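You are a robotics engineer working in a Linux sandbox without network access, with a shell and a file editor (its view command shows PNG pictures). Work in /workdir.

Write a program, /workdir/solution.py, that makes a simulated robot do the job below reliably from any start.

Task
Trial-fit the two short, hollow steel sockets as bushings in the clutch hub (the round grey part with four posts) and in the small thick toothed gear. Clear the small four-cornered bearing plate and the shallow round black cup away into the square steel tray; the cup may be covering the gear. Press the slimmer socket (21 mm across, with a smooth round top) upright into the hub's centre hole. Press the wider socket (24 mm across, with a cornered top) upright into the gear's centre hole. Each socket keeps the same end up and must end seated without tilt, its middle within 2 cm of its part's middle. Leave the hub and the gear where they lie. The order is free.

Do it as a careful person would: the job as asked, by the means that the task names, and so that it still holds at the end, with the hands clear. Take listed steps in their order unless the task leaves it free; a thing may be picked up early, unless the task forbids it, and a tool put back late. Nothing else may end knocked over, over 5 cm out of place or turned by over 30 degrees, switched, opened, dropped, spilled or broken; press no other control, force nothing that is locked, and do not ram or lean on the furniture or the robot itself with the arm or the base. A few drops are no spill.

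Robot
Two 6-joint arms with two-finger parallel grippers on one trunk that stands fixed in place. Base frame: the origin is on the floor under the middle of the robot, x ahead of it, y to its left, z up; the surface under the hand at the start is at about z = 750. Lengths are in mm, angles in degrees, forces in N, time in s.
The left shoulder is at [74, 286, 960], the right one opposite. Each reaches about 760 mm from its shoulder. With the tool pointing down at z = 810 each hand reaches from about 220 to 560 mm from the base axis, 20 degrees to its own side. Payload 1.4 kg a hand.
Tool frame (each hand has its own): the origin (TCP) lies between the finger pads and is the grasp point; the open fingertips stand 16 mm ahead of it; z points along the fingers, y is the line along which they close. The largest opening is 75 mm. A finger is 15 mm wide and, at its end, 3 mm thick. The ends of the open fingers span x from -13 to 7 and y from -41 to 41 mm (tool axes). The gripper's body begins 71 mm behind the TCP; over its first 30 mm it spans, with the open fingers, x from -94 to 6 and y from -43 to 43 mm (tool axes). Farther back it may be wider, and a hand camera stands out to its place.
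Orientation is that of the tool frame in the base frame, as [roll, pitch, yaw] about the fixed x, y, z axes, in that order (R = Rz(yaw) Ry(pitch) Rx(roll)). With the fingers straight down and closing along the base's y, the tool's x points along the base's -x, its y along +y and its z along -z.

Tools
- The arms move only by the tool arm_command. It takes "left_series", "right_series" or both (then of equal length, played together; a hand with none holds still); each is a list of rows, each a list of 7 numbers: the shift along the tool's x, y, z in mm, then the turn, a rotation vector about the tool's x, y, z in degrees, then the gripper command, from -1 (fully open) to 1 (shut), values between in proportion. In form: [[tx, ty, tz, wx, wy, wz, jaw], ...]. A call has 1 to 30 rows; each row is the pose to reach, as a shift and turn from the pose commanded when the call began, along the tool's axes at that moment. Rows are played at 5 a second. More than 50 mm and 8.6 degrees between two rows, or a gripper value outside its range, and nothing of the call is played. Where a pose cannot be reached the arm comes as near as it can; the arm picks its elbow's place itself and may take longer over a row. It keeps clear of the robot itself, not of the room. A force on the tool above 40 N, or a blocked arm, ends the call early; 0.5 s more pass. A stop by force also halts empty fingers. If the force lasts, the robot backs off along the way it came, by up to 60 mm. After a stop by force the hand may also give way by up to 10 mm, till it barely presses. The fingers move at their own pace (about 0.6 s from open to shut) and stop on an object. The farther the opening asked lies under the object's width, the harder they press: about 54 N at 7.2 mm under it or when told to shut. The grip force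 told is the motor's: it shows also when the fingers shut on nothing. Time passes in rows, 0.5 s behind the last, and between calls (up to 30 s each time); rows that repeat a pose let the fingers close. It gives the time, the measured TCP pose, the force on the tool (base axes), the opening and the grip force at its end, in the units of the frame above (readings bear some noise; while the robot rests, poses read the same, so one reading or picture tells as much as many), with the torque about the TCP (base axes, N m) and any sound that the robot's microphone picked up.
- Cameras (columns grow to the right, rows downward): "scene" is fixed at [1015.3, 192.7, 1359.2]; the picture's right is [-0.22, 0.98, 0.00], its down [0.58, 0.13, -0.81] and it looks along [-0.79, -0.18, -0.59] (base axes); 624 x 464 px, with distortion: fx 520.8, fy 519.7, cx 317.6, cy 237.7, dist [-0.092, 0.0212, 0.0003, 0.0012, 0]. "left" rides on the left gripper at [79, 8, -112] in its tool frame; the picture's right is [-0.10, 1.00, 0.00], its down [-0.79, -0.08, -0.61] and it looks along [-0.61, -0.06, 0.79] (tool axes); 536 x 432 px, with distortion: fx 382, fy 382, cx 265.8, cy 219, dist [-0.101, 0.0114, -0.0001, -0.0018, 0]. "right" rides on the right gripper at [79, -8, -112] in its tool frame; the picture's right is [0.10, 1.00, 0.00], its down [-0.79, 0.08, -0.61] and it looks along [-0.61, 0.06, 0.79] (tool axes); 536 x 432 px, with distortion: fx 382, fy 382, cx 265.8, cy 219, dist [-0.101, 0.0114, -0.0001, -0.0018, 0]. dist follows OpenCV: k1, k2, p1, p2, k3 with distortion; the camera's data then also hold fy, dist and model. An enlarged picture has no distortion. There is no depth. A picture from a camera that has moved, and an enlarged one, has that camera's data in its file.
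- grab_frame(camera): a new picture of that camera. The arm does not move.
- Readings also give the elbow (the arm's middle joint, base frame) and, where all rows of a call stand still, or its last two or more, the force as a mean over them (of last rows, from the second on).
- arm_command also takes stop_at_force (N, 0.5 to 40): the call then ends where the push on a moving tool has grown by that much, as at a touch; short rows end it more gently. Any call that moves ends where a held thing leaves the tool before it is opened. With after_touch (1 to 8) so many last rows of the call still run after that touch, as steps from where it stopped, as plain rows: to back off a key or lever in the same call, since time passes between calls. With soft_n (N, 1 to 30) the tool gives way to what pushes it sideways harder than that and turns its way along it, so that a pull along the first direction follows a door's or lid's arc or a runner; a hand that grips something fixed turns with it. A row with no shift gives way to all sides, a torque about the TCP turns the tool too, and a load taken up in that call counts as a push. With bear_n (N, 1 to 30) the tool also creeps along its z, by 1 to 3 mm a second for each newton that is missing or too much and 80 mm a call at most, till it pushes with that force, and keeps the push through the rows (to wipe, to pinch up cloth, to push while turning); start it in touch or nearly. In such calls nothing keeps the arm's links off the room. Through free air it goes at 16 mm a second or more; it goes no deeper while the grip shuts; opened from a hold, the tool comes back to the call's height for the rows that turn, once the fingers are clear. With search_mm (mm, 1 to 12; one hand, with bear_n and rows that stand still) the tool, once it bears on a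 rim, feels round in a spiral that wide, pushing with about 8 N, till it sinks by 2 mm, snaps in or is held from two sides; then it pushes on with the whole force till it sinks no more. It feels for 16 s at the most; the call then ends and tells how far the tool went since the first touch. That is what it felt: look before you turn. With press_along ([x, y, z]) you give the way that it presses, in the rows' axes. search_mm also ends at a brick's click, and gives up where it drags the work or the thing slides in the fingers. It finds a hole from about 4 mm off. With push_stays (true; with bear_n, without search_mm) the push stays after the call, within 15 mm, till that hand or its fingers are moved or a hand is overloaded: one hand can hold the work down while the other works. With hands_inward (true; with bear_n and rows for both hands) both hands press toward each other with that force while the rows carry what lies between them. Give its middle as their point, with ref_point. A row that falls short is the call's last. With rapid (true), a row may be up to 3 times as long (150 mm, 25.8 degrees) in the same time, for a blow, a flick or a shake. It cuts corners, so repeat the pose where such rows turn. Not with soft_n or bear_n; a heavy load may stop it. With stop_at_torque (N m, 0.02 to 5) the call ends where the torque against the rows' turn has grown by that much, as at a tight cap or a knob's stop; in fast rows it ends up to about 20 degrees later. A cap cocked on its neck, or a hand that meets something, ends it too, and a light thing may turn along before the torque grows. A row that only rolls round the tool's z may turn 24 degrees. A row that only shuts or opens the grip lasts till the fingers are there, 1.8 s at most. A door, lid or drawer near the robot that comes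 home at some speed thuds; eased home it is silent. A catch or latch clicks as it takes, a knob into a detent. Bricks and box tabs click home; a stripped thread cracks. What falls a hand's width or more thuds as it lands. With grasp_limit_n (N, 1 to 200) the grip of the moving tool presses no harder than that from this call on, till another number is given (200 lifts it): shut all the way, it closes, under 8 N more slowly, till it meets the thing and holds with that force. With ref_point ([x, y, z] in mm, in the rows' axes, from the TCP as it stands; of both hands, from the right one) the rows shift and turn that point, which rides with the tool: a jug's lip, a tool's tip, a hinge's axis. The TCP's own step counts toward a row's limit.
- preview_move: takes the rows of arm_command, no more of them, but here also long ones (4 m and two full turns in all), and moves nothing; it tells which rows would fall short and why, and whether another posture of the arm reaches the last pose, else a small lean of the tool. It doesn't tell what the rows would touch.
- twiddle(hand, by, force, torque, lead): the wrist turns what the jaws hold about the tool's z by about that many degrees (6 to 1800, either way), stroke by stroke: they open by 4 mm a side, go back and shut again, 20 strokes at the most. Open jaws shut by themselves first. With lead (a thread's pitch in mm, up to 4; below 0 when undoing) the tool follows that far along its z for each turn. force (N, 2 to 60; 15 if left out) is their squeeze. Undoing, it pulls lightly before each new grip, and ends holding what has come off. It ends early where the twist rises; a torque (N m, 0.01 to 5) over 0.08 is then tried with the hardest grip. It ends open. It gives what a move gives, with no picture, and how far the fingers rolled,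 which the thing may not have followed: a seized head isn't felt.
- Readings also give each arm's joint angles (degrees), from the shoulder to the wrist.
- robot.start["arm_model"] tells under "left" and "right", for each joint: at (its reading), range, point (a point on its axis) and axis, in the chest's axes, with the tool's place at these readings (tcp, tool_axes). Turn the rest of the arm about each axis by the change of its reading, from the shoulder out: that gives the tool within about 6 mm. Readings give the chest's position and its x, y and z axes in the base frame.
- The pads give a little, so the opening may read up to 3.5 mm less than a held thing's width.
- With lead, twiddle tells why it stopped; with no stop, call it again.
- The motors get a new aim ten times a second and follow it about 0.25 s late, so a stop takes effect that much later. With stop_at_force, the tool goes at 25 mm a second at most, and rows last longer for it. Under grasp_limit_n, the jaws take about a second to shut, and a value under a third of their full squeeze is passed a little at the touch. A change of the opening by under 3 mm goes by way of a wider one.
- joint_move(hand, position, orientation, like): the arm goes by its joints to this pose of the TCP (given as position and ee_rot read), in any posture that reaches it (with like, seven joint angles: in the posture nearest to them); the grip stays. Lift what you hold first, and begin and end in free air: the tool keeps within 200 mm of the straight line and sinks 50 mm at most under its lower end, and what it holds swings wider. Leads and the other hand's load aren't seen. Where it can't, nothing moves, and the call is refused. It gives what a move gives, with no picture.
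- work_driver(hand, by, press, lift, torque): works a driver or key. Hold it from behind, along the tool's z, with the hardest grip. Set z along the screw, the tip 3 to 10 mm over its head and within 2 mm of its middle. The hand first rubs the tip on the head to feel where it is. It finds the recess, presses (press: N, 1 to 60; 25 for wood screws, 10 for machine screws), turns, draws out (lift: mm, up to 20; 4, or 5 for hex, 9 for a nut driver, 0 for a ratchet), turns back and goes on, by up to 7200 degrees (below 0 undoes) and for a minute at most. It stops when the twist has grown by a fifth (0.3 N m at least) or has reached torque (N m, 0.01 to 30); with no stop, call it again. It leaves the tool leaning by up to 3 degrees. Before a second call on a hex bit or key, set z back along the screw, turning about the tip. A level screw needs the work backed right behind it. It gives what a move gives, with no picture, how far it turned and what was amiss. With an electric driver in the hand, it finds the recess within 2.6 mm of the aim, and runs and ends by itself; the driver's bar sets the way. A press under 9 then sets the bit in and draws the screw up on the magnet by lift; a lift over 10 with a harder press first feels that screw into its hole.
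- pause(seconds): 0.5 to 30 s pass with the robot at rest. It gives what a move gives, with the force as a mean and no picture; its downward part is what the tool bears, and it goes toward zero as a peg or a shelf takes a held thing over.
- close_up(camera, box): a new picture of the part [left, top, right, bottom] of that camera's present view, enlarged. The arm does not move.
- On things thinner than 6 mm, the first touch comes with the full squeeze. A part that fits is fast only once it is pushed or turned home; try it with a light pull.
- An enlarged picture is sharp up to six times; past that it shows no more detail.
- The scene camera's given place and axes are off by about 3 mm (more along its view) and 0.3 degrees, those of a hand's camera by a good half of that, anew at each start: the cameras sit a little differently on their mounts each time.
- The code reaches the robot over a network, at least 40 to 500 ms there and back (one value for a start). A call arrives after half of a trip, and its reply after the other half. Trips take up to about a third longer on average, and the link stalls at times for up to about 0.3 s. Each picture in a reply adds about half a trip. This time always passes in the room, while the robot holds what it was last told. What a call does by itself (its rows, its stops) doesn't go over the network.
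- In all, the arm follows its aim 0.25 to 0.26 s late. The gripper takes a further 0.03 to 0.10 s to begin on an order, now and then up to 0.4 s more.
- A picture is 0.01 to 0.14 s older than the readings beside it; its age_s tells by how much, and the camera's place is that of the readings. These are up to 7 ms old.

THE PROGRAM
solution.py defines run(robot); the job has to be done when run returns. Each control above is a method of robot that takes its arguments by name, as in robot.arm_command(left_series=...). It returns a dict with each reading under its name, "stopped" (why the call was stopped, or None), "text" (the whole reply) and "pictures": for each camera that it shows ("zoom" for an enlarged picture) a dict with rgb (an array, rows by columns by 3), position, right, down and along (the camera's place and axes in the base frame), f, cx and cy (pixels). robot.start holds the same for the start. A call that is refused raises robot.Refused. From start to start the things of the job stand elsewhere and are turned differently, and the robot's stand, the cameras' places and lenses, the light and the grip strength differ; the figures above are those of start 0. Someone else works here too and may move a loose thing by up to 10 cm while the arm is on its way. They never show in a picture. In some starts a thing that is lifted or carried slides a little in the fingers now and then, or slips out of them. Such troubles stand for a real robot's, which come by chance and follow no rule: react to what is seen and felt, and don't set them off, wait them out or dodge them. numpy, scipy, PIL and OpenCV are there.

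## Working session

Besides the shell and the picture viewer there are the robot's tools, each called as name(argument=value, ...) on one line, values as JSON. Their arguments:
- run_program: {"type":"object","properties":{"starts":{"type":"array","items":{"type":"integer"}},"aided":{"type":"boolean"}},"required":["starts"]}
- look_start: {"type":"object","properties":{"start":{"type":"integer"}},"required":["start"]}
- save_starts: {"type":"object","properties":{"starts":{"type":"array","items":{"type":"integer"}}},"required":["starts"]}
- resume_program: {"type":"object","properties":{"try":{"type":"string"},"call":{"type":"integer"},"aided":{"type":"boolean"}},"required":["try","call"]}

Start 0 reads:
clock: 0.0
left_position: [265.8, 60.5, 982.2]
left_ee_rot: [-179.3, 0.1, 179.9]
left_ft_force: [-0.1, 0.2, -0.6]
left_wrist_torque: [-0.02, 0.02, 0.0]
left_finger_gap: 74.9
left_gripper_force: 0.0
left_joint angles: [43.6, 15.8, 0.0, 86.0, 77.7, 89.6, 43.5]
left_elbow: [127.0, 235.9, 1214.0]
right_position: [289.1, -164.7, 981.1]
right_ee_rot: [179.7, -0.3, 180.0]
right_ft_force: [-0.3, -0.6, -0.9]
right_wrist_torque: [0.02, 0.01, 0.0]
right_finger_gap: 74.9
right_gripper_force: 0.1
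right_joint angles: [26.2, 7.2, 0.0, 96.7, 76.2, 89.6, 26.1]
right_elbow: [108.0, -276.9, 1222.2]
chest position: [-0.0, -0.0, 960.1]
chest axes: [[1.0, -0.0002, 0.0], [0.0002, 1.0, 0.0], [0.0, 0.0, 1.0]]
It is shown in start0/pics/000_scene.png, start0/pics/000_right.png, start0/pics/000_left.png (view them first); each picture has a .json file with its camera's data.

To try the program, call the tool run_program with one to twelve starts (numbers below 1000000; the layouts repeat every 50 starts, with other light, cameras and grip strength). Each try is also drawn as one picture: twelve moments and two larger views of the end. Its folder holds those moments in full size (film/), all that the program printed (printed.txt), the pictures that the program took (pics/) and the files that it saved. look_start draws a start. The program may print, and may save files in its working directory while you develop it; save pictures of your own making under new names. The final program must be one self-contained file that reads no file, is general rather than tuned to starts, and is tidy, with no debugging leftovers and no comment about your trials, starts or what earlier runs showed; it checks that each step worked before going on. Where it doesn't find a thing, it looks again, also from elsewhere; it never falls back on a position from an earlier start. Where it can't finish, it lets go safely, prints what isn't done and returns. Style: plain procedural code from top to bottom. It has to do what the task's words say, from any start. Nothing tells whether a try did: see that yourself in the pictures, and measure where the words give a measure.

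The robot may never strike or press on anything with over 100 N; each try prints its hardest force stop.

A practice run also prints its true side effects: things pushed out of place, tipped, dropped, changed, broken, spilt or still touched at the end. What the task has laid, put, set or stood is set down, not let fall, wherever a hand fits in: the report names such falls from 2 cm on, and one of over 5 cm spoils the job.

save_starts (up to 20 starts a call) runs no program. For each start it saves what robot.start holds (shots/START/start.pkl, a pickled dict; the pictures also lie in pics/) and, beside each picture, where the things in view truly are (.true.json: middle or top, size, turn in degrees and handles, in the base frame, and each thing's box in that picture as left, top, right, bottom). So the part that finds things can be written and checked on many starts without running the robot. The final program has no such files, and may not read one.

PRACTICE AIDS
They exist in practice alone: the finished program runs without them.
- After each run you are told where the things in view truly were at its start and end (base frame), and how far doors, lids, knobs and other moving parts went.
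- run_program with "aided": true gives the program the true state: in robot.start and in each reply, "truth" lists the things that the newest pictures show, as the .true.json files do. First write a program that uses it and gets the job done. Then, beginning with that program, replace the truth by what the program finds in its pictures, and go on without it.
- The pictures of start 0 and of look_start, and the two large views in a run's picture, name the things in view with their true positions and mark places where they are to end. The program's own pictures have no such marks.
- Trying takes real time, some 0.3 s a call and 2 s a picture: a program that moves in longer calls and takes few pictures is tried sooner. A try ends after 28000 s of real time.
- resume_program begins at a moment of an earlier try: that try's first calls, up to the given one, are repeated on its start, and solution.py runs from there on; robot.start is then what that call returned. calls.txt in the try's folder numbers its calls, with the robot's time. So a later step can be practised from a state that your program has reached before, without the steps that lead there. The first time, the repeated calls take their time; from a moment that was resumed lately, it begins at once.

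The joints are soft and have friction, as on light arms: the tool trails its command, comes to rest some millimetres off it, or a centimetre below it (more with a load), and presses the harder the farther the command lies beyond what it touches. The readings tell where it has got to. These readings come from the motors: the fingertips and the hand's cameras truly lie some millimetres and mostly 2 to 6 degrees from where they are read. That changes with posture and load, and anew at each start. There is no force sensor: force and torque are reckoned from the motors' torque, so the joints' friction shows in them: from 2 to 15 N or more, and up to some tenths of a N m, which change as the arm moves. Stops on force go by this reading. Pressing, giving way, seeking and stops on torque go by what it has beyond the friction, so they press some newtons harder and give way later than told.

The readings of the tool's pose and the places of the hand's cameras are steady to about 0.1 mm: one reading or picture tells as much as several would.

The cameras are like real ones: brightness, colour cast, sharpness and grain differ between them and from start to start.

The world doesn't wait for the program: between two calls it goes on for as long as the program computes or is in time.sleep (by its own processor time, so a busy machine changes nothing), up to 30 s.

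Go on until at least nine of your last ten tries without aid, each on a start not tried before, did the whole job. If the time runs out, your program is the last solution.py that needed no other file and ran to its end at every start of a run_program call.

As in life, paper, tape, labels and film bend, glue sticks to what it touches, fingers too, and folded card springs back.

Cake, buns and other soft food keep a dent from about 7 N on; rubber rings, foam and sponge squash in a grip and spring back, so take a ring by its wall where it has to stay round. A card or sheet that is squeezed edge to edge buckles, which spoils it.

```bash
cd /workdir; ls -laR . | head -50; cat start0/pics/*.json; nproc; free -g; python3 -c "import cv2, scipy, numpy; print(cv2.__version__, scipy.__version__, numpy.__version__)"; pip list 2>/dev/null | head -80
```

```text
.:
total 16
drwxr-xr-x  4 agent agent 4096 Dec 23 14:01 .
drwxr-xr-x 22 root  root  4096 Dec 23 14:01 ..
drwxr-xr-x  2 agent agent 4096 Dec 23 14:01 pics
drwxr-xr-x  3 agent agent 4096 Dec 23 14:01 start0

./pics:
total 8
drwxr-xr-x 2 agent agent 4096 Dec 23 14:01 .
drwxr-xr-x 4 agent agent 4096 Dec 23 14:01 ..

./start0:
total 12
drwxr-xr-x 3 agent agent 4096 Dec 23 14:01 .
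drwxr-xr-x 4 agent agent 4096 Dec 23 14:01 ..
drwxr-xr-x 2 agent agent 4096 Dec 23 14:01 pics

./start0/pics:
total 1212
drwxr-xr-x 2 agent agent   4096 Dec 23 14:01 .
drwxr-xr-x 3 agent agent   4096 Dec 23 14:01 ..
-rw-r--r-- 1 agent agent    274 Jan  1  1970 000_left.json
-rw-r--r-- 1 agent agent 363788 Jan  1  1970 000_left.png
-rw-r--r-- 1 agent agent    275 Jan  1  1970 000_right.json
-rw-r--r-- 1 agent agent 388969 Jan  1  1970 000_right.png
-rw-r--r-- 1 agent agent    272 Jan  1  1970 000_scene.json
-rw-r--r-- 1 agent agent 463256 Jan  1  1970 000_scene.png
{"position": [187.8, 69.2, 1094.4], "right": [0.1002, 0.9949, -0.011], "down": [0.7859, -0.0723, 0.614], "along": [0.6101, -0.0702, -0.7892], "f": 382.0, "cx": 265.8, "cy": 219.0, "fy": 382.0, "dist": [-0.101, 0.0114, -0.0001, -0.0018, 0], "model": "radial", "age_s": 0.013}{"position": [211.8, -172.6, 1094.0], "right": [-0.0964, 0.9954, 0.0053], "down": [0.7898, 0.0732, 0.609], "along": [0.6058, 0.0629, -0.7931], "f": 382.0, "cx": 265.8, "cy": 219.0, "fy": 382.0, "dist": [-0.101, 0.0114, -0.0001, -0.0018, 0], "model": "radial", "age_s": 0.043}{"position": [1015.3, 192.7, 1359.2], "right": [-0.2183, 0.9759, 0.0], "down": [0.5769, 0.129, -0.8065], "along": [-0.7871, -0.176, -0.5912], "f": 520.8, "cx": 317.6, "cy": 237.7, "fy": 519.7, "dist": [-0.092, 0.0212, 0.0003, 0.0012, 0], "model": "radial", "age_s": 0.039}2
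               total        used        free      shared  buff/cache   available
Mem:               3           0           3           0           0           3
Swap:              0           0           0
4.12.0 1.16.1 2.3.5
```

View /workdir/start0/pics/000_scene.png

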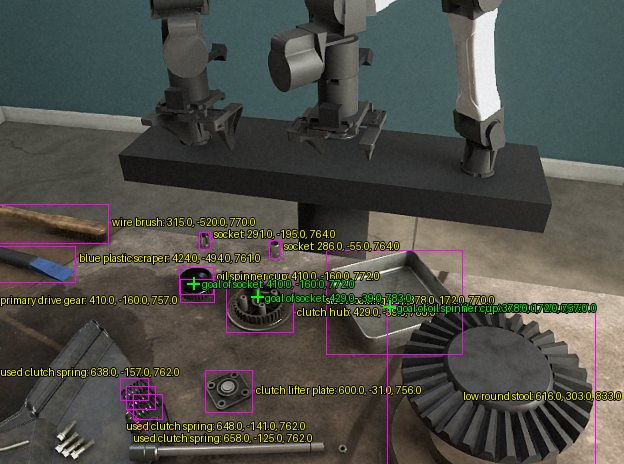

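View /workdir/start0/pics/000_right.png

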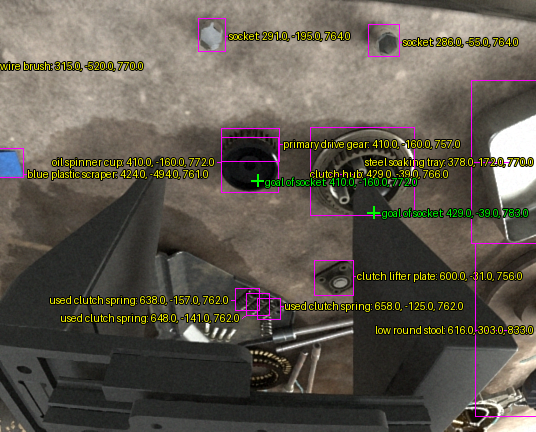

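View /workdir/start0/pics/000_left.png

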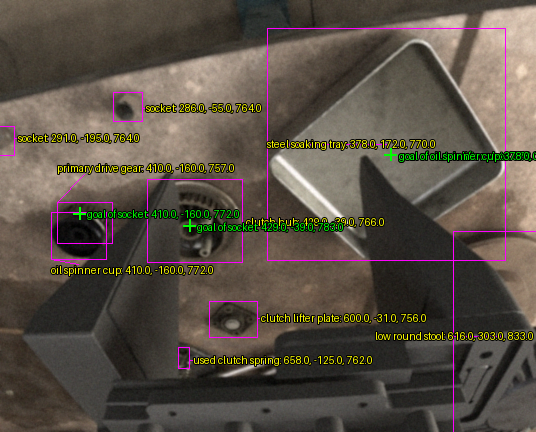

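save_starts(starts=[0,1,2,3,4,5,6,7,8,9,10,11,12,13,14,15,16,17,18,19])

```text
shots/0: start.pkl, pics/000_scene.true.json, pics/000_right.true.json, pics/000_left.true.json
shots/1: start.pkl, pics/000_scene.true.json, pics/000_right.true.json, pics/000_left.true.json
shots/2: start.pkl, pics/000_scene.true.json, pics/000_right.true.json, pics/000_left.true.json
shots/3: start.pkl, pics/000_scene.true.json, pics/000_right.true.json, pics/000_left.true.json
shots/4: start.pkl, pics/000_scene.true.json, pics/000_right.true.json, pics/000_left.true.json
shots/5: start.pkl, pics/000_scene.true.json, pics/000_right.true.json, pics/000_left.true.json
shots/6: start.pkl, pics/000_scene.true.json, pics/000_right.true.json, pics/000_left.true.json
shots/7: start.pkl, pics/000_scene.true.json, pics/000_right.true.json, pics/000_left.true.json
shots/8: start.pkl, pics/000_scene.true.json, pics/000_right.true.json, pics/000_left.true.json
shots/9: start.pkl, pics/000_scene.true.json, pics/000_right.true.json, pics/000_left.true.json
shots/10: start.pkl, pics/000_scene.true.json, pics/000_right.true.json, pics/000_left.true.json
shots/11: start.pkl, pics/000_scene.true.json, pics/000_right.true.json, pics/000_left.true.json
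shots/12: start.pkl, pics/000_scene.true.json, pics/000_right.true.json, pics/000_left.true.json
shots/13: start.pkl, pics/000_scene.true.json, pics/000_right.true.json, pics/000_left.true.json
shots/14: start.pkl, pics/000_scene.true.json, pics/000_right.true.json, pics/000_left.true.json
shots/15: start.pkl, pics/000_scene.true.json, pics/000_right.true.json, pics/000_left.true.json
shots/16: start.pkl, pics/000_scene.true.json, pics/000_right.true.json, pics/000_left.true.json
shots/17: start.pkl, pics/000_scene.true.json, pics/000_right.true.json, pics/000_left.true.json
shots/18: start.pkl, pics/000_scene.true.json, pics/000_right.true.json, pics/000_left.true.json
shots/19: start.pkl, pics/000_scene.true.json, pics/000_right.true.json, pics/000_left.true.json
```

```bash
cd /workdir; ls shots/0 shots/0/pics; cat shots/0/pics/000_scene.true.json; echo; python3 -c "
import pickle
d=pickle.load(open('shots/0/start.pkl','rb'))
for k,v in d.items():
    if k=='pictures':
        for c,p in v.items():
            print(c,{a:(b if a!='rgb' else b.shape) for a,b in p.items()})
    else: print(k,repr(v))
"
```

```text
shots/0:
pics
start.pkl

shots/0/pics:
000_left.json
000_left.png
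000_left.true.json
000_right.json
000_right.png
000_right.true.json
000_scene.json
000_scene.png
000_scene.true.json
{"time_s": 0.0, "things": [{"name": "clutch lifter plate", "centre": [600.0, -31.0, 756.0], "size": [68.0, 68.0, 12.0], "yaw": -90.0, "tilt": 0, "foot_top_z": [750.0, 762.0], "box": [205, 370, 252, 412]}, {"name": "steel soaking tray", "centre": [378.0, 172.0, 770.0], "size": [170.0, 170.0, 40.0], "yaw": 34.0, "tilt": 0, "foot_top_z": [750.0, 790.0], "box": [326, 250, 462, 354]}, {"name": "socket", "centre": [286.0, -55.0, 764.0], "size": [21.0, 18.0, 28.0], "yaw": -41.0, "tilt": 0, "foot_top_z": [750.0, 778.0], "box": [269, 240, 280, 258]}, {"name": "clutch hub", "centre": [429.0, -39.0, 766.0], "size": [111.0, 111.0, 32.0], "yaw": 176.0, "tilt": 0, "foot_top_z": [750.0, 782.0], "box": [226, 282, 293, 332]}, {"name": "oil spinner cup", "centre": [410.0, -160.0, 772.0], "size": [56.0, 56.0, 15.0], "yaw": -90.0, "tilt": 0, "foot_top_z": [765.0, 779.0], "box": [179, 267, 213, 294]}, {"name": "socket", "centre": [291.0, -195.0, 764.0], "size": [24.0, 21.0, 28.0], "yaw": 52.0, "tilt": 0, "foot_top_z": [750.0, 778.0], "box": [199, 232, 210, 249]}, {"name": "primary drive gear", "centre": [410.0, -160.0, 757.0], "size": [58.0, 57.0, 15.0], "yaw": -90.0, "tilt": 0, "foot_top_z": [750.0, 765.0], "box": [180, 279, 214, 302]}, {"name": "wire brush", "centre": [315.0, -520.0, 770.0], "size": [266.0, 30.0, 40.0], "yaw": 88.0, "tilt": 0, "foot_top_z": [750.0, 790.0], "handles": [[312.0, -596.0, 783.0]], "box": [-6, 204, 108, 243]}, {"name": "used clutch spring", "centre": [638.0, -157.0, 762.0], "size": [18.0, 18.0, 34.0], "yaw": -123.0, "tilt": 90, "foot_top_z": [751.0, 773.0], "box": [120, 378, 148, 400]}, {"name": "used clutch spring", "centre": [648.0, -141.0, 762.0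], "size": [18.0, 18.0, 34.0], "yaw": -123.0, "tilt": 90, "foot_top_z": [751.0, 773.0], "box": [126, 386, 155, 409]}, {"name": "used clutch spring", "centre": [658.0, -125.0, 762.0], "size": [18.0, 18.0, 34.0], "yaw": -123.0, "tilt": 90, "foot_top_z": [751.0, 773.0], "box": [133, 394, 162, 419]}, {"name": "blue plastic scraper", "centre": [424.0, -494.0, 761.0], "size": [178.0, 32.0, 22.0], "yaw": 85.0, "tilt": 0, "foot_top_z": [750.0, 772.0], "box": [-10, 246, 75, 282]}, {"name": "low round stool", "centre": [616.0, 303.0, 833.0], "size": [214.0, 214.0, 167.0], "yaw": -90.0, "tilt": 0, "foot_top_z": [750.0, 917.0], "box": [387, 305, 595, 485]}]}
stopped None
text 'clock: 0.0\nleft_position: [265.8, 60.5, 982.2]\nleft_ee_rot: [-179.3, 0.1, 179.9]\nleft_ft_force: [-0.1, 0.2, -0.6]\nleft_wrist_torque: [-0.02, 0.02, 0.0]\nleft_finger_gap: 74.9\nleft_gripper_force: 0.0\nleft_joint angles: [43.6, 15.8, 0.0, 86.0, 77.7, 89.6, 43.5]\nleft_elbow: [127.0, 235.9, 1214.0]\nright_position: [289.1, -164.7, 981.1]\nright_ee_rot: [179.7, -0.3, 180.0]\nright_ft_force: [-0.3, -0.6, -0.9]\nright_wrist_torque: [0.02, 0.01, 0.0]\nright_finger_gap: 74.9\nright_gripper_force: 0.1\nright_joint angles: [26.2, 7.2, 0.0, 96.7, 76.2, 89.6, 26.1]\nright_elbow: [108.0, -276.9, 1222.2]\nchest position: [-0.0, -0.0, 960.1]\nchest axes: [[1.0, -0.0002, 0.0], [0.0002, 1.0, 0.0], [0.0, 0.0, 1.0]]'
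clock 0.0
left_position [265.8, 60.5, 982.2]
left_ee_rot [-179.3, 0.1, 179.9]
left_ft_force [-0.1, 0.2, -0.6]
left_wrist_torque [-0.02, 0.02, 0.0]
left_finger_gap 74.9
left_gripper_force 0.0
left_joint angles [43.6, 15.8, 0.0, 86.0, 77.7, 89.6, 43.5]
left_elbow [127.0, 235.9, 1214.0]
right_position [289.1, -164.7, 981.1]
right_ee_rot [179.7, -0.3, 180.0]
right_ft_force [-0.3, -0.6, -0.9]
right_wrist_torque [0.02, 0.01, 0.0]
right_finger_gap 74.9
right_gripper_force 0.1
right_joint angles [26.2, 7.2, 0.0, 96.7, 76.2, 89.6, 26.1]
right_elbow [108.0, -276.9, 1222.2]
chest position [-0.0, -0.0, 960.1]
chest axes [[1.0, -0.0002, 0.0], [0.0002, 1.0, 0.0], [0.0, 0.0, 1.0]]
scene {'position': array([1015.3,  192.7, 1359.2]), 'right': array([-0.2183,  0.9759,  0.    ]), 'down': array([ 0.5769,  0.129 , -0.8065]), 'along': array([-0.7871, -0.176 , -0.5912]), 'f': 520.8, 'cx': 317.6, 'cy': 237.7, 'fy': 519.7, 'dist': array([-0.092 ,  0.0212,  0.0003,  0.0012,  0.    ]), 'model': 'radial', 'age_s': 0.039, 'rgb': (464, 624, 3)}
right {'position': array([ 211.8, -172.6, 1094. ]), 'right': array([-0.0964,  0.9954,  0.0053]), 'down': array([0.7898, 0.0732, 0.609 ]), 'along': array([ 0.6058,  0.0629, -0.7931]), 'f': 382.0, 'cx': 265.8, 'cy': 219.0, 'fy': 382.0, 'dist': array([-1.01e-01,  1.14e-02, -1.00e-04, -1.80e-03,  0.00e+00]), 'model': 'radial', 'age_s': 0.043, 'rgb': (432, 536, 3)}
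left {'position': array([ 187.8,   69.2, 1094.4]), 'right': array([ 0.1002,  0.9949, -0.011 ]), 'down': array([ 0.7859, -0.0723,  0.614 ]), 'along': array([ 0.6101, -0.0702, -0.7892]), 'f': 382.0, 'cx': 265.8, 'cy': 219.0, 'fy': 382.0, 'dist': array([-1.01e-01,  1.14e-02, -1.00e-04, -1.80e-03,  0.00e+00]), 'model': 'radial', 'age_s': 0.013, 'rgb': (432, 536, 3)}
arm_model {'left': {'at': [43.58, 15.85, 0.0, 85.99, 77.67, 89.56, 43.53], 'range': [[-148.0, 173.0], [-88.0, 118.0], [0.0, 0.0], [2.0, 175.0], [-88.0, 88.0], [2.0, 178.0], [-118.0, 118.0]], 'point': [[60.0, 300.0, -40.9], [74.5, 286.2, 0.0], [74.5, 286.2, 0.0], [126.7, 236.5, 254.0], [309.3, 62.7, 262.4], [338.4, 35.0, 188.8], [309.8, 61.9, 153.1]], 'axis': [[0.0, 0.0, -1.0], [0.6894, 0.7244, 0.0], [0.0, 0.0, 0.0], [0.6894, 0.7244, 0.0], [0.6894, 0.7244, 0.0], [0.7243, -0.6894, 0.0086], [-0.0009, 0.0114, 0.9999]], 'slides': [False, False, False, False, False, False, False], 'tcp': [265.9, 60.4, 22.1], 'tool_axes': [[-1.0, 0.0009, -0.001], [0.0009, 0.9999, -0.0114], [0.0009, -0.0114, -0.9999]]}, 'right': {'at': [26.18, 7.24, 0.0, 96.7, 76.2, 89.64, 26.14], 'range': [[-148.0, 173.0], [-88.0, 118.0], [0.0, 0.0], [2.0, 175.0], [-88.0, 88.0], [2.0, 178.0], [-118.0, 118.0]], 'point': [[60.0, -300.0, -40.9], [77.9, -291.2, 0.0], [77.9, -291.2, 0.0], [107.8, -276.5, 261.9], [334.1, -165.2, 261.1], [369.5, -147.9, 187.0], [333.8, -165.1, 151.8]], 'axis': [[0.0, 0.0, 1.0], [-0.4412, 0.8974, 0.0], [0.0, 0.0, 0.0], [-0.4412, 0.8974, 0.0], [-0.4412, 0.8974, 0.0], [-0.8974, -0.4412, 0.0023], [-0.0049, 0.0046, -1.0]], 'slides': [False, False, False, False, False, False, False], 'tcp': [289.2, -164.6, 21.1], 'tool_axes': [[-1.0, -0.0007, 0.0048], [-0.0007, 1.0, 0.0046], [-0.0049, 0.0046, -1.0]]}}
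```

save_starts(starts=[20,21,22,23,24,25,26,27,28,29,30,31,32,33,34,35,36,37,38,39])

```text
shots/20: start.pkl, pics/000_scene.true.json, pics/000_right.true.json, pics/000_left.true.json
shots/21: start.pkl, pics/000_scene.true.json, pics/000_right.true.json, pics/000_left.true.json
shots/22: start.pkl, pics/000_scene.true.json, pics/000_right.true.json, pics/000_left.true.json
shots/23: start.pkl, pics/000_scene.true.json, pics/000_right.true.json, pics/000_left.true.json
shots/24: start.pkl, pics/000_scene.true.json, pics/000_right.true.json, pics/000_left.true.json
shots/25: start.pkl, pics/000_scene.true.json, pics/000_right.true.json, pics/000_left.true.json
shots/26: start.pkl, pics/000_scene.true.json, pics/000_right.true.json, pics/000_left.true.json
shots/27: start.pkl, pics/000_scene.true.json, pics/000_right.true.json, pics/000_left.true.json
shots/28: start.pkl, pics/000_scene.true.json, pics/000_right.true.json, pics/000_left.true.json
shots/29: start.pkl, pics/000_scene.true.json, pics/000_right.true.json, pics/000_left.true.json
shots/30: start.pkl, pics/000_scene.true.json, pics/000_right.true.json, pics/000_left.true.json
shots/31: start.pkl, pics/000_scene.true.json, pics/000_right.true.json, pics/000_left.true.json
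shots/32: start.pkl, pics/000_scene.true.json, pics/000_right.true.json, pics/000_left.true.json
shots/33: start.pkl, pics/000_scene.true.json, pics/000_right.true.json, pics/000_left.true.json
shots/34: start.pkl, pics/000_scene.true.json, pics/000_right.true.json, pics/000_left.true.json
shots/35: start.pkl, pics/000_scene.true.json, pics/000_right.true.json, pics/000_left.true.json
shots/36: start.pkl, pics/000_scene.true.json, pics/000_right.true.json, pics/000_left.true.json
shots/37: start.pkl, pics/000_scene.true.json, pics/000_right.true.json, pics/000_left.true.json
shots/38: start.pkl, pics/000_scene.true.json, pics/000_right.true.json, pics/000_left.true.json
shots/39: start.pkl, pics/000_scene.true.json, pics/000_right.true.json, pics/000_left.true.json
```

```bash
cd /workdir; cat > summ.py <<'E'
import json,glob,sys,pickle,os
for s in sorted(int(x) for x in os.listdir('shots')):
    T={}
    for c in ['scene','left','right']:
        for t in json.load(open(f'shots/{s}/pics/000_{c}.true.json'))['things']:
            T[(t['name'],tuple(t['centre']))]=t
    d=pickle.load(open(f'shots/{s}/start.pkl','rb'))
    print('==',s,'cam',d['pictures']['scene']['position'],'L',d['left_position'],'R',d['right_position'],'chest',d['chest position'])
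    for k,t in sorted(T.items()):
        if len(sys.argv)>1 or t['name'] in('clutch lifter plate','steel soaking tray','socket','clutch hub','oil spinner cup','primary drive gear'):
            print('   ',t['name'],t['centre'],t['size'],t['yaw'],t['tilt'],t['foot_top_z'])
E
python3 summ.py 1 | head -150
```

```text
== 0 cam [1015.3  192.7 1359.2] L [265.8, 60.5, 982.2] R [289.1, -164.7, 981.1] chest [-0.0, -0.0, 960.1]
    blue plastic scraper [424.0, -494.0, 761.0] [178.0, 32.0, 22.0] 85.0 0 [750.0, 772.0]
    clutch hub [429.0, -39.0, 766.0] [111.0, 111.0, 32.0] 176.0 0 [750.0, 782.0]
    clutch lifter plate [600.0, -31.0, 756.0] [68.0, 68.0, 12.0] -90.0 0 [750.0, 762.0]
    low round stool [616.0, 303.0, 833.0] [214.0, 214.0, 167.0] -90.0 0 [750.0, 917.0]
    oil spinner cup [410.0, -160.0, 772.0] [56.0, 56.0, 15.0] -90.0 0 [765.0, 779.0]
    primary drive gear [410.0, -160.0, 757.0] [58.0, 57.0, 15.0] -90.0 0 [750.0, 765.0]
    socket [286.0, -55.0, 764.0] [21.0, 18.0, 28.0] -41.0 0 [750.0, 778.0]
    socket [291.0, -195.0, 764.0] [24.0, 21.0, 28.0] 52.0 0 [750.0, 778.0]
    steel soaking tray [378.0, 172.0, 770.0] [170.0, 170.0, 40.0] 34.0 0 [750.0, 790.0]
    used clutch spring [638.0, -157.0, 762.0] [18.0, 18.0, 34.0] -123.0 90 [751.0, 773.0]
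    used clutch spring [648.0, -141.0, 762.0] [18.0, 18.0, 34.0] -123.0 90 [751.0, 773.0]
    used clutch spring [658.0, -125.0, 762.0] [18.0, 18.0, 34.0] -123.0 90 [751.0, 773.0]
    wire brush [315.0, -520.0, 770.0] [266.0, 30.0, 40.0] 88.0 0 [750.0, 790.0]
== 1 cam [ 430.4  213.3 1785.7] L [290.1, 166.8, 981.2] R [256.1, -96.1, 1002.7] chest [0.0, -0.0, 960.1]
    blue plastic scraper [474.0, -394.0, 761.0] [178.0, 32.0, 22.0] 85.0 0 [750.0, 772.0]
    clutch hub [560.0, 80.0, 766.0] [111.0, 111.0, 32.0] -90.0 0 [750.0, 782.0]
    clutch lifter plate [650.0, 69.0, 756.0] [68.0, 68.0, 12.0] -90.0 0 [750.0, 762.0]
    oil spinner cup [460.0, -60.0, 772.0] [56.0, 56.0, 15.0] -90.0 0 [765.0, 779.0]
    primary drive gear [460.0, -60.0, 757.0] [58.0, 57.0, 15.0] -90.0 0 [750.0, 765.0]
    socket [364.0, -118.0, 764.0] [24.0, 21.0, 28.0] -124.0 0 [750.0, 778.0]
    socket [464.0, 134.0, 764.0] [21.0, 18.0, 28.0] 44.0 0 [750.0, 778.0]
    steel soaking tray [408.0, 279.0, 770.0] [170.0, 170.0, 40.0] -124.0 0 [750.0, 790.0]
    wire brush [365.0, -420.0, 770.0] [266.0, 30.0, 40.0] 88.0 0 [750.0, 790.0]
== 2 cam [ 604.4   53.5 1755.2] L [341.3, 246.2, 981.2] R [267.8, -54.2, 981.3] chest [-0.1, -0.1, 960.1]
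    blue plastic scraper [374.0, -394.0, 761.0] [178.0, 32.0, 22.0] 85.0 0 [750.0, 772.0]
    clutch hub [342.0, 61.0, 766.0] [111.0, 111.0, 32.0] 88.0 0 [750.0, 782.0]
    clutch lifter plate [533.0, 164.0, 756.0] [68.0, 68.0, 12.0] -109.0 0 [750.0, 762.0]
    low round stool [566.0, 403.0, 833.0] [214.0, 214.0, 167.0] -90.0 0 [750.0, 917.0]
    oil spinner cup [360.0, -60.0, 772.0] [56.0, 56.0, 15.0] -90.0 0 [765.0, 779.0]
    primary drive gear [360.0, -60.0, 757.0] [58.0, 57.0, 15.0] -90.0 0 [750.0, 765.0]
    small nut [604.0, 243.0, 752.0] [12.0, 10.0, 5.0] -80.0 0 [750.0, 755.0]
    socket [266.0, 194.0, 764.0] [21.0, 18.0, 28.0] 87.0 0 [750.0, 778.0]
    socket [283.0, -181.0, 764.0] [24.0, 21.0, 28.0] 68.0 0 [750.0, 778.0]
    socket extension bar [644.0, 102.0, 763.0] [236.0, 87.0, 27.0] -90.0 1 [748.0, 779.0]
    steel soaking tray [355.0, 326.0, 770.0] [170.0, 170.0, 40.0] 89.0 0 [750.0, 790.0]
    used clutch spring [588.0, -57.0, 762.0] [18.0, 18.0, 34.0] -123.0 90 [751.0, 773.0]
    used clutch spring [598.0, -41.0, 762.0] [18.0, 18.0, 34.0] -123.0 90 [751.0, 773.0]
    used clutch spring [608.0, -25.0, 762.0] [18.0, 18.0, 34.0] -123.0 90 [751.0, 773.0]
    used clutch spring [640.0, -27.0, 770.0] [18.0, 18.0, 34.0] -90.0 0 [753.0, 787.0]
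    wire brush [265.0, -420.0, 770.0] [266.0, 30.0, 40.0] 88.0 0 [750.0, 790.0]
== 3 cam [ 569.8  205.8 1813.2] L [263.8, 459.3, 1026.7] R [302.6, -138.4, 981.8] chest [-0.0, 0.1, 959.9]
    blue plastic scraper [524.0, -444.0, 761.0] [178.0, 32.0, 22.0] 85.0 0 [750.0, 772.0]
    clutch hub [509.0, 3.0, 766.0] [111.0, 111.0, 32.0] -73.0 0 [750.0, 782.0]
    clutch lifter plate [689.0, 47.0, 756.0] [68.0, 68.0, 12.0] 177.0 0 [750.0, 762.0]
    oil spinner cup [510.0, -110.0, 772.0] [56.0, 56.0, 15.0] -90.0 0 [765.0, 779.0]
    primary drive gear [510.0, -110.0, 757.0] [58.0, 57.0, 15.0] -90.0 0 [750.0, 765.0]
    socket [403.0, 10.0, 764.0] [21.0, 18.0, 28.0] -79.0 0 [750.0, 778.0]
    socket [419.0, -241.0, 764.0] [24.0, 21.0, 28.0] -135.0 0 [750.0, 778.0]
    steel soaking tray [445.0, 259.0, 770.0] [170.0, 170.0, 40.0] -119.0 0 [750.0, 790.0]
    wire brush [415.0, -470.0, 770.0] [266.0, 30.0, 40.0] 88.0 0 [750.0, 790.0]
== 4 cam [ 476.4 -215.9 1732.5] L [252.7, 100.8, 1029.5] R [299.9, -144.7, 981.8] chest [0.0, 0.1, 960.0]
    clutch hub [560.0, -20.0, 766.0] [111.0, 111.0, 32.0] -90.0 0 [750.0, 782.0]
    clutch lifter plate [650.0, -31.0, 756.0] [68.0, 68.0, 12.0] -90.0 0 [750.0, 762.0]
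    oil spinner cup [460.0, -160.0, 772.0] [56.0, 56.0, 15.0] -90.0 0 [765.0, 779.0]
    primary drive gear [460.0, -160.0, 757.0] [58.0, 57.0, 15.0] -90.0 0 [750.0, 765.0]
    socket [325.0, -226.0, 764.0] [24.0, 21.0, 28.0] -51.0 0 [750.0, 778.0]
    socket [472.0, -41.0, 764.0] [21.0, 18.0, 28.0] -7.0 0 [750.0, 778.0]
    steel soaking tray [424.0, 184.0, 770.0] [170.0, 170.0, 40.0] -161.0 0 [750.0, 790.0]
    used clutch spring [688.0, -157.0, 762.0] [18.0, 18.0, 34.0] -123.0 90 [751.0, 773.0]
    wire brush [365.0, -520.0, 770.0] [266.0, 30.0, 40.0] 88.0 0 [750.0, 790.0]
== 5 cam [ 167.6  132.9 2032.7] L [272.0, -45.6, 983.7] R [291.9, -364.3, 981.1] chest [-0.1, 0.2, 959.9]
    black side panel [427.0, -567.0, 762.0] [231.0, 329.0, 24.0] -135.0 0 [750.0, 774.0]
    clutch flange bolt [425.0, -589.0, 757.0] [12.0, 10.0, 32.0] 30.0 85 [748.0, 767.0]
    clutch flange bolt [444.0, -593.0, 757.0] [12.0, 10.0, 32.0] 19.0 85 [748.0, 767.0]
    clutch flange bolt [464.0, -576.0, 758.0] [12.0, 10.0, 32.0] 11.0 85 [748.0, 767.0]
    clutch hub [414.0, -286.0, 766.0] [111.0, 111.0, 32.0] 43.0 0 [750.0, 782.0]
    clutch lifter plate [473.0, -375.0, 756.0] [68.0, 68.0, 12.0] -135.0 0 [750.0, 762.0]
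    oil spinner cup [247.0, -332.0, 772.0] [56.0, 56.0, 15.0] -135.0 0 [765.0, 779.0]
    primary drive gear [247.0, -332.0, 757.0] [58.0, 57.0, 15.0] -135.0 0 [750.0, 765.0]
    socket [227.0, -446.0, 764.0] [24.0, 21.0, 28.0] 70.0 0 [750.0, 778.0]
    socket [373.0, -199.0, 764.0] [21.0, 18.0, 28.0] 73.0 0 [750.0, 778.0]
    socket extension bar [563.0, -418.0, 763.0] [236.0, 87.0, 27.0] -135.0 1 [748.0, 779.0]
    steel soaking tray [460.0, -57.0, 770.0] [170.0, 170.0, 40.0] 84.0 0 [750.0, 790.0]
    used clutch spring [411.0, -491.0, 762.0] [18.0, 18.0, 34.0] -168.0 90 [751.0, 773.0]
    used clutch spring [429.0, -487.0, 762.0] [18.0, 18.0, 34.0] -168.0 90 [751.0, 773.0]
    used clutch spring [448.0, -483.0, 762.0] [18.0, 18.0, 34.0] -168.0 90 [751.0, 773.0]
    used clutch spring [469.0, -507.0, 770.0] [18.0, 18.0, 34.0] -135.0 0 [753.0, 787.0]
== 6 cam [ 429.9  502.1 2082.6] L [276.8, 443.6, 1022.7] R [297.0, -152.5, 981.4] chest [-0.2, -0.0, 959.9]
    clutch hub [499.0, -41.0, 766.0] [111.0, 111.0, 32.0] -1.0 0 [750.0, 782.0]
    clutch lifter plate [643.0, 78.0, 756.0] [68.0, 68.0, 12.0] -17.0 0 [750.0, 762.0]
    oil spinner cup [460.0, -160.0, 772.0] [56.0, 56.0, 15.0] -90.0 0 [765.0, 779.0]
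    primary drive gear [460.0, -160.0, 757.0] [58.0, 57.0, 15.0] -90.0 0 [750.0, 765.0]
    socket [393.0, -42.0, 764.0] [21.0, 18.0, 28.0] 119.0 0 [750.0, 778.0]
    socket [402.0, -246.0, 764.0] [24.0, 21.0, 28.0] 137.0 0 [750.0, 778.0]
    steel soaking tray [414.0, 156.0, 770.0] [170.0, 170.0, 40.0] 141.0 0 [750.0, 790.0]
    used clutch spring [688.0, -157.0, 762.0] [18.0, 18.0, 34.0] -123.0 90 [751.0, 773.0]
    wire brush [365.0, -520.0, 770.0] [266.0, 30.0, 40.0] 88.0 0 [750.0, 790.0]
== 7 cam [ 435.5  -98.1 1710.3] L [325.9, 222.6, 981.6] R [269.9, -44.1, 981.3] chest [0.2, -0.0, 959.9]
    clutch hub [560.0, 80.0, 766.0] [111.0, 111.0, 32.0] -90.0 0 [750.0, 782.0]
    clutch lifter plate [637.0, 196.0, 756.0] [68.0, 68.0, 12.0] -93.0 0 [750.0, 762.0]
    low round stool [666.0, 403.0, 833.0] [214.0, 214.0, 167.0] -90.0 0 [750.0, 917.0]
    oil spinner cup [460.0, -60.0, 772.0] [56.0, 56.0, 15.0] -90.0 0 [765.0, 779.0]
    primary drive gear [460.0, -60.0, 757.0] [58.0, 57.0, 15.0] -90.0 0 [750.0, 765.0]
    small nut [704.0, 243.0, 752.0] [12.0, 10.0, 5.0] -80.0 0 [750.0, 755.0]
    socket [349.0, 199.0, 764.0] [21.0, 18.0, 28.0] -142.0 0 [750.0, 778.0]
    socket [538.0, -130.0, 764.0] [24.0, 21.0, 28.0] -48.0 0 [750.0, 778.0]
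    steel soaking tray [499.0, 249.0, 770.0] [170.0, 170.0, 40.0] -90.0 0 [750.0, 790.0]
    wire brush [365.0, -420.0, 770.0] [266.0, 30.0, 40.0] 88.0 0 [750.0, 790.0]
== 8 cam [ 531.8   90.7 1800.2] L [301.4, 144.1, 982.1] R [250.9, -102.4, 1008.5] chest [0.1, -0.0, 960.2]
    clutch hub [590.0, 39.0, 766.0] [111.0, 111.0, 32.0] 2.0 0 [750.0, 782.0]
    clutch lifter plate [700.0, 19.0, 756.0] [68.0, 68.0, 12.0] -90.0 0 [750.0, 762.0]
    oil spinner cup [510.0, -110.0, 772.0] [56.0, 56.0, 15.0] -90.0 0 [765.0, 779.0]
    primary drive gear [510.0, -110.0, 757.0] [58.0, 57.0, 15.0] -90.0 0 [750.0, 765.0]
    socket [464.0, -242.0, 764.0] [24.0, 21.0, 28.0] -10.0 0 [750.0, 778.0]
    socket [501.0, 78.0, 764.0] [21.0, 18.0, 28.0] 119.0 0 [750.0, 778.0]
    steel soaking tray [475.0, 272.0, 770.0] [170.0, 170.0, 40.0] 38.0 0 [750.0, 790.0]
    wire brush [415.0, -470.0, 770.0] [266.0, 30.0, 40.0] 88.0 0 [750.0, 790.0]
== 9 cam [ 573.8  129.8 1711.7] L [281.1, 180.7, 1018.5] R [265.7, -66.2, 980.9] chest [0.1, -0.0, 959.9]
    clutch hub [510.0, 58.0, 766.0] [111.0, 111.0, 32.0] -83.0 0 [750.0, 782.0]
    clutch lifter plate [650.0, 69.0, 756.0] [68.0, 68.0, 12.0] -90.0 0 [750.0, 762.0]
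    oil spinner cup [460.0, -60.0, 772.0] [56.0, 56.0, 15.0] -90.0 0 [765.0, 779.0]
    primary drive gear [460.0, -60.0, 757.0] [58.0, 57.0, 15.0] -90.0 0 [750.0, 765.0]
    socket [351.0, 206.0, 764.0] [21.0, 18.0, 28.0] 47.0 0 [750.0, 778.0]
    socket [455.0, -136.0, 764.0] [24.0, 21.0, 28.0] -180.0 0 [750.0, 778.0]
    steel soaking tray [499.0, 249.0, 770.0] [170.0, 170.0, 40.0] -90.0 0 [750.0, 790.0]
    wire brush [365.0, -420.0, 770.0] [266.0, 30.0, 40.0] 88.0 0 [750.0, 790.0]
== 10 cam [ 573.4  240.1 1707.6] L [267.5, 58.4, 981.6] R [289.7, -163.7, 981.2] chest [0.1, 0.0, 960.2]
    blue plastic scraper [424.0, -494.0, 761.0] [178.0, 32.0, 22.0] 85.0 0 [750.0, 772.0]
    clutch hub [510.0, -20.0, 766.0] [111.0, 111.0, 32.0] -90.0 0 [750.0, 782.0]
    clutch lifter plate [600.0, -31.0, 756.0] [68.0, 68.0, 12.0] -90.0 0 [750.0, 762.0]
    low round stool [616.0, 303.0, 833.0] [214.0, 214.0, 167.0] -90.0 0 [750.0, 917.0]
    oil spinner cup [410.0, -160.0, 772.0] [56.0, 56.0, 15.0] -90.0 0 [765.0, 779.0]
    primary drive gear [410.0, -160.0, 757.0] [58.0, 57.0, 15.0] -90.0 0 [750.0, 765.0]
    socket [330.0, -115.0, 764.0] [21.0, 18.0, 28.0] 56.0 0 [750.0, 778.0]
    socket [418.0, -348.0, 764.0] [24.0, 21.0, 28.0] -126.0 0 [750.0, 778.0]
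    steel soaking tray [369.0, 206.0, 770.0] [170.0, 170.0, 40.0] -147.0 0 [750.0, 790.0]
    used clutch spring [638.0, -157.0, 762.0] [18.0, 18.0, 34.0] -123.0 90 [751.0, 773.0]
    used clutch spring [648.0, -141.0, 762.0] [18.0, 18.0, 34.0] -123.0 90 [751.0, 773.0]
    used clutch spring [658.0, -125.0, 762.0] [18.0, 18.0, 34.0] -123.0 90 [751.0, 773.0]
    wire brush [315.0, -520.0, 770.0] [266.0, 30.0, 40.0] 88.0 0 [750.0, 790.0]
== 11 cam [ 781.   123.  2063.8] L [301.8, 139.3, 981.7] R [266.3, -73.6, 1028.0] chest [0.1, -0.1, 960.2]
    clutch hub [433.0, 96.0, 766.0] [111.0, 111.0, 32.0] -169.0 0 [750.0, 782.0]
    clutch lifter plate [650.0, 69.0, 756.0] [68.0, 68.0, 12.0] -90.0 0 [750.0, 762.0]
    oil spinner cup [460.0, -60.0, 772.0] [56.0, 56.0, 15.0] -90.0 0 [765.0, 779.0]
    primary drive gear [460.0, -60.0, 757.0] [58.0, 57.0, 15.0] -90.0 0 [750.0, 765.0]
    socket [400.0, -66.0, 764.0] [21.0, 18.0, 28.0] -111.0 0 [750.0, 778.0]
    socket [536.0, -199.0, 764.0] [24.0, 21.0, 28.0] -123.0 0 [750.0, 778.0]
    steel soaking tray [421.0, 309.0, 770.0] [170.0, 170.0, 40.0] -147.0 0 [750.0, 790.0]
    wire brush [365.0, -420.0, 770.0] [266.0, 30.0, 40.0] 88.0 0 [750.0, 790.0]
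== 12 cam [ 306.   252.8 2125.6] L [298.5, 150.7, 981.1] R [297.8, -149.1, 981.5] chest [0.1, -0.0, 960.2]
    black side panel [653.0, -149.0, 762.0] [231.0, 329.0, 24.0] -90.0 0 [750.0, 774.0]
    blue plastic scraper [374.0, -444.0, 761.0] [178.0, 32.0, 22.0] 85.0 0 [750.0, 772.0]
    clutch hub [395.0, 26.0, 766.0] [111.0, 111.0, 32.0] 100.0 0 [750.0, 782.0]
    clutch lifter plate [550.0, 19.0, 756.0] [68.0, 68.0, 12.0] -90.0 0 [750.0, 762.0]
    low round stool [566.0, 353.0, 833.0] [214.0, 214.0, 167.0] -90.0 0 [750.0, 917.0]
    oil spinner cup [360.0, -110.0, 772.0] [56.0, 56.0, 15.0] -90.0 0 [765.0, 779.0]
    primary drive gear [360.0, -110.0, 757.0] [58.0, 57.0, 15.0] -90.0 0 [750.0, 765.0]
    small nut [604.0, 193.0, 752.0] [12.0, 10.0, 5.0] -80.0 0 [750.0, 755.0]
    socket [273.0, -223.0, 764.0] [24.0, 21.0, 28.0] 147.0 0 [750.0, 778.0]Traceback (most recent call last):
  File "/workdir/summ.py", line 11, in <module>
    print('   ',t['name'],t['centre'],t['size'],t['yaw'],t['tilt'],t['foot_top_z'])
    ~~~~~^^^^^^^^^^^^^^^^^^^^^^^^^^^^^^^^^^^^^^^^^^^^^^^^^^^^^^^^^^^^^^^^^^^^^^^^^^
BrokenPipeError: [Errno 32] Broken pipe
```

```bash
cd /workdir; cat > summ2.py <<'E'
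import json,glob,sys,pickle,os
import numpy as np
for s in sorted(int(x) for x in os.listdir('shots')):
    T={}
    for c in ['scene','left','right']:
        for t in json.load(open(f'shots/{s}/pics/000_{c}.true.json'))['things']:
            n=t['name']
            if n=='socket': n+=str(int(t['size'][0]))
            T[n]=t
    d=pickle.load(open(f'shots/{s}/start.pkl','rb'))
    out=f"{s:2d} cam {d['pictures']['scene']['position'].astype(int)} f{d['pictures']['scene']['f']:.0f} {d['pictures']['scene']['rgb'].shape[:2]}"
    for n,a in [('clutch lifter plate','pl'),('steel soaking tray','tr'),('socket21','s21'),('clutch hub','hub'),('socket24','s24'),('primary drive gear','gear'),('oil spinner cup','cup')]:
        if n in T:
            c=T[n]['centre']; out+=f" {a} {c[0]:.0f},{c[1]:.0f}"
            if a=='cup': out+=f",{c[2]:.0f}"
            if a in('pl','hub'): out+=f"(L{np.hypot(c[0]-60,c[1]-300):.0f} R{np.hypot(c[0]-60,c[1]+300):.0f})"
        else: out+=f" {a} ---"
    print(out)
E
python3 summ2.py
cat > mont.py <<'E'
import cv2,sys,numpy as np,pickle
def mont(ims,n):
    h=max(i.shape[0] for i in ims); w=max(i.shape[1] for i in ims)
    M=np.zeros(((len(ims)+n-1)//n*h,n*w,3),np.uint8)
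    for k,i in enumerate(ims): M[k//n*h:k//n*h+i.shape[0],k%n*w:k%n*w+i.shape[1]]=i
    return M
if __name__=='__main__':
    cam=sys.argv[1]; ims=[]
    for s in sys.argv[3:]:
        im=pickle.load(open(f'shots/{s}/start.pkl','rb'))['pictures'][cam]['rgb'][...,::-1].copy()
        cv2.putText(im,s,(5,20),0,0.7,(0,255,255),2); ims.append(im)
    cv2.imwrite(sys.argv[2],mont(ims,3))
E
mkdir -p v; python3 mont.py scene v/m1.png 0 1 2 3 4 5 6 7 8
```

```text
 0 cam [1015  192 1359] f521 (464, 624) pl 600,-31(L633 R603) tr 378,172 s21 286,-55 hub 429,-39(L501 R452) s24 291,-195 gear 410,-160 cup 410,-160,772
 1 cam [ 430  213 1785] f522 (464, 624) pl 650,69(L634 R696) tr 408,279 s21 464,134 hub 560,80(L546 R628) s24 364,-118 gear 460,-60 cup 460,-60,772
 2 cam [ 604   53 1755] f512 (464, 624) pl 533,164(L492 R663) tr 355,326 s21 266,194 hub 342,61(L370 R458) s24 283,-181 gear 360,-60 cup 360,-60,772
 3 cam [ 569  205 1813] f507 (464, 624) pl 689,47(L678 R718) tr 445,259 s21 403,10 hub 509,3(L538 R542) s24 419,-241 gear 510,-110 cup 510,-110,772
 4 cam [ 476 -215 1732] f558 (464, 624) pl 650,-31(L677 R648) tr 424,184 s21 472,-41 hub 560,-20(L594 R573) s24 325,-226 gear 460,-160 cup 460,-160,772
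 5 cam [ 167  132 2032] f580 (464, 624) pl 473,-375(L791 R420) tr 460,-57 s21 373,-199 hub 414,-286(L685 R354) s24 227,-446 gear 247,-332 cup 247,-332,772
 6 cam [ 429  502 2082] f580 (464, 624) pl 643,78(L624 R695) tr 414,156 s21 393,-42 hub 499,-41(L556 R510) s24 402,-246 gear 460,-160 cup 460,-160,772
 7 cam [ 435  -98 1710] f522 (464, 624) pl 637,196(L586 R761) tr 499,249 s21 349,199 hub 560,80(L546 R628) s24 538,-130 gear 460,-60 cup 460,-60,772
 8 cam [ 531   90 1800] f486 (464, 624) pl 700,19(L699 R715) tr 475,272 s21 501,78 hub 590,39(L591 R629) s24 464,-242 gear 510,-110 cup 510,-110,772
 9 cam [ 573  129 1711] f580 (464, 624) pl 650,69(L634 R696) tr 499,249 s21 351,206 hub 510,58(L511 R575) s24 455,-136 gear 460,-60 cup 460,-60,772
10 cam [ 573  240 1707] f528 (464, 624) pl 600,-31(L633 R603) tr 369,206 s21 330,-115 hub 510,-20(L552 R530) s24 418,-348 gear 410,-160 cup 410,-160,772
11 cam [ 781  123 2063] f580 (464, 624) pl 650,69(L634 R696) tr 421,309 s21 400,-66 hub 433,96(L425 R544) s24 536,-199 gear 460,-60 cup 460,-60,772
12 cam [ 306  252 2125] f580 (464, 624) pl 550,19(L565 R585) tr 325,243 s21 289,21 hub 395,26(L433 R467) s24 273,-223 gear 360,-110 cup 360,-110,772
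13 cam [ 718  178 1687] f493 (464, 624) pl 650,-31(L677 R648) tr 425,262 s21 516,67 hub 512,-23(L556 R530) s24 386,-128 gear 460,-160 cup 460,-160,772
14 cam [ 133    0 1775] f544 (464, 624) pl 600,-31(L633 R603) tr 375,146 s21 359,-37 hub 510,-20(L552 R530) s24 383,-333 gear 410,-160 cup 410,-160,772
15 cam [ 612  -36 1724] f486 (464, 624) pl 600,-31(L633 R603) tr 366,197 s21 309,56 hub 510,-20(L552 R530) s24 382,-345 gear 410,-160 cup 410,-160,772
16 cam [ 675   40 1731] f501 (464, 624) pl 600,19(L609 R627) tr 374,274 s21 333,6 hub 408,94(L404 R526) s24 341,-218 gear 410,-110 cup 410,-110,772
17 cam [ 597  196 1701] f521 (464, 624) pl 600,19(L609 R627) tr 379,316 s21 336,59 hub 510,30(L525 R558) s24 397,-167 gear 410,-110 cup 410,-110,772
18 cam [ 535   80 1769] f436 (464, 624) pl 650,69(L634 R696) tr 384,276 s21 428,29 hub 535,94(L518 R617) s24 448,-252 gear 460,-60 cup 460,-60,772
19 cam [ 350  248 1756] f442 (464, 624) pl 595,192(L546 R727) tr 432,348 s21 358,28 hub 560,80(L546 R628) s24 473,-146 gear 460,-60 cup 460,-60,772
20 cam [ 380  172 1753] f437 (464, 624) pl 650,-31(L677 R648) tr 431,262 s21 399,-161 hub 469,3(L505 R509) s24 543,-240 gear 460,-160 cup 460,-160,772
21 cam [ 604  -98 1765] f517 (464, 624) pl 650,-31(L677 R648) tr 378,212 s21 399,-18 hub 560,-20(L594 R573) s24 398,-323 gear 460,-160 cup 460,-160,772
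22 cam [ 578 -213 1747] f545 (464, 624) pl 600,69(L587 R654) tr 449,249 s21 274,165 hub 429,58(L441 R514) s24 286,-255 gear 410,-60 cup 410,-60,772
23 cam [ 461   12 1799] f504 (464, 624) pl 650,19(L653 R671) tr 428,228 s21 468,87 hub 560,30(L568 R599) s24 343,-236 gear 460,-110 cup 460,-110,772
24 cam [ 555  176 1731] f528 (464, 624) pl 600,-31(L633 R603) tr 356,229 s21 335,-11 hub 510,-20(L552 R530) s24 386,-305 gear 410,-160 cup 410,-160,772
25 cam [ 747   37 1735] f512 (464, 624) pl 700,19(L699 R715) tr 449,287 s21 394,140 hub 505,55(L508 R569) s24 533,-293 gear 510,-110 cup 510,-110,772
26 cam [ 435  117 1721] f476 (464, 624) pl 550,19(L565 R585) tr 333,207 s21 348,-53 hub 460,30(L483 R519) s24 279,-75 gear 360,-110 cup 360,-110,772
27 cam [ 635 -145 1691] f422 (464, 624) pl 650,-31(L677 R648) tr 419,166 s21 326,-115 hub 560,-20(L594 R573) s24 343,-162 gear 460,-160 cup 460,-160,772
28 cam [ 379  314 1700] f507 (464, 624) pl 650,19(L653 R671) tr 417,263 s21 428,82 hub 560,30(L568 R599) s24 432,-171 gear 460,-110 cup 460,-110,772
29 cam [ 609  -21 1731] f443 (464, 624) pl 650,-31(L677 R648) tr 427,250 s21 319,21 hub 560,-20(L594 R573) s24 378,-179 gear 460,-160 cup 460,-160,772
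30 cam [ 722   34 1692] f531 (464, 624) pl 650,19(L653 R671) tr 401,214 s21 453,-51 hub 560,30(L568 R599) s24 453,-257 gear 460,-110 cup 460,-110,772
31 cam [ 782 -144 2079] f580 (464, 624) pl 593,43(L592 R634) tr 358,240 s21 300,56 hub 451,32(L474 R513) s24 282,-307 gear 410,-110 cup 410,-110,772
32 cam [ 572  -45 1703] f462 (464, 624) pl 600,19(L609 R627) tr 405,201 s21 276,104 hub 510,30(L525 R558) s24 511,-144 gear 410,-110 cup 410,-110,772
33 cam [ 526  192 2045] f580 (464, 624) pl 600,69(L587 R654) tr 402,264 s21 372,36 hub 467,59(L473 R543) s24 445,-117 gear 410,-60 cup 410,-60,772
34 cam [ 527  155 1726] f495 (464, 624) pl 650,-31(L677 R648) tr 430,230 s21 357,-32 hub 466,-43(L531 R481) s24 423,-268 gear 460,-160 cup 460,-160,772
35 cam [ 481  -30 1763] f454 (464, 624) pl 650,69(L634 R696) tr 417,294 s21 360,148 hub 456,85(L451 R552) s24 482,-253 gear 460,-60 cup 460,-60,772
36 cam [ 558  -33 1725] f461 (464, 624) pl 650,-31(L677 R648) tr 435,156 s21 343,-50 hub 453,-32(L514 R476) s24 395,-117 gear 460,-160 cup 460,-160,772
37 cam [ 461   82 1799] f438 (464, 624) pl 600,-31(L633 R603) tr 389,240 s21 368,91 hub 484,51(L492 R550) s24 306,-318 gear 410,-160 cup 410,-160,772
38 cam [ 630 -215 1647] f448 (464, 624) pl 650,-31(L677 R648) tr 455,170 s21 456,-107 hub 560,-20(L594 R573) s24 395,-129 gear 460,-160 cup 460,-160,772
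39 cam [ 504  357 1703] f446 (464, 624) pl 700,19(L699 R715) tr 461,253 s21 409,-86 hub 481,23(L504 R531) s24 525,-282 gear 510,-110 cup 510,-110,772
```

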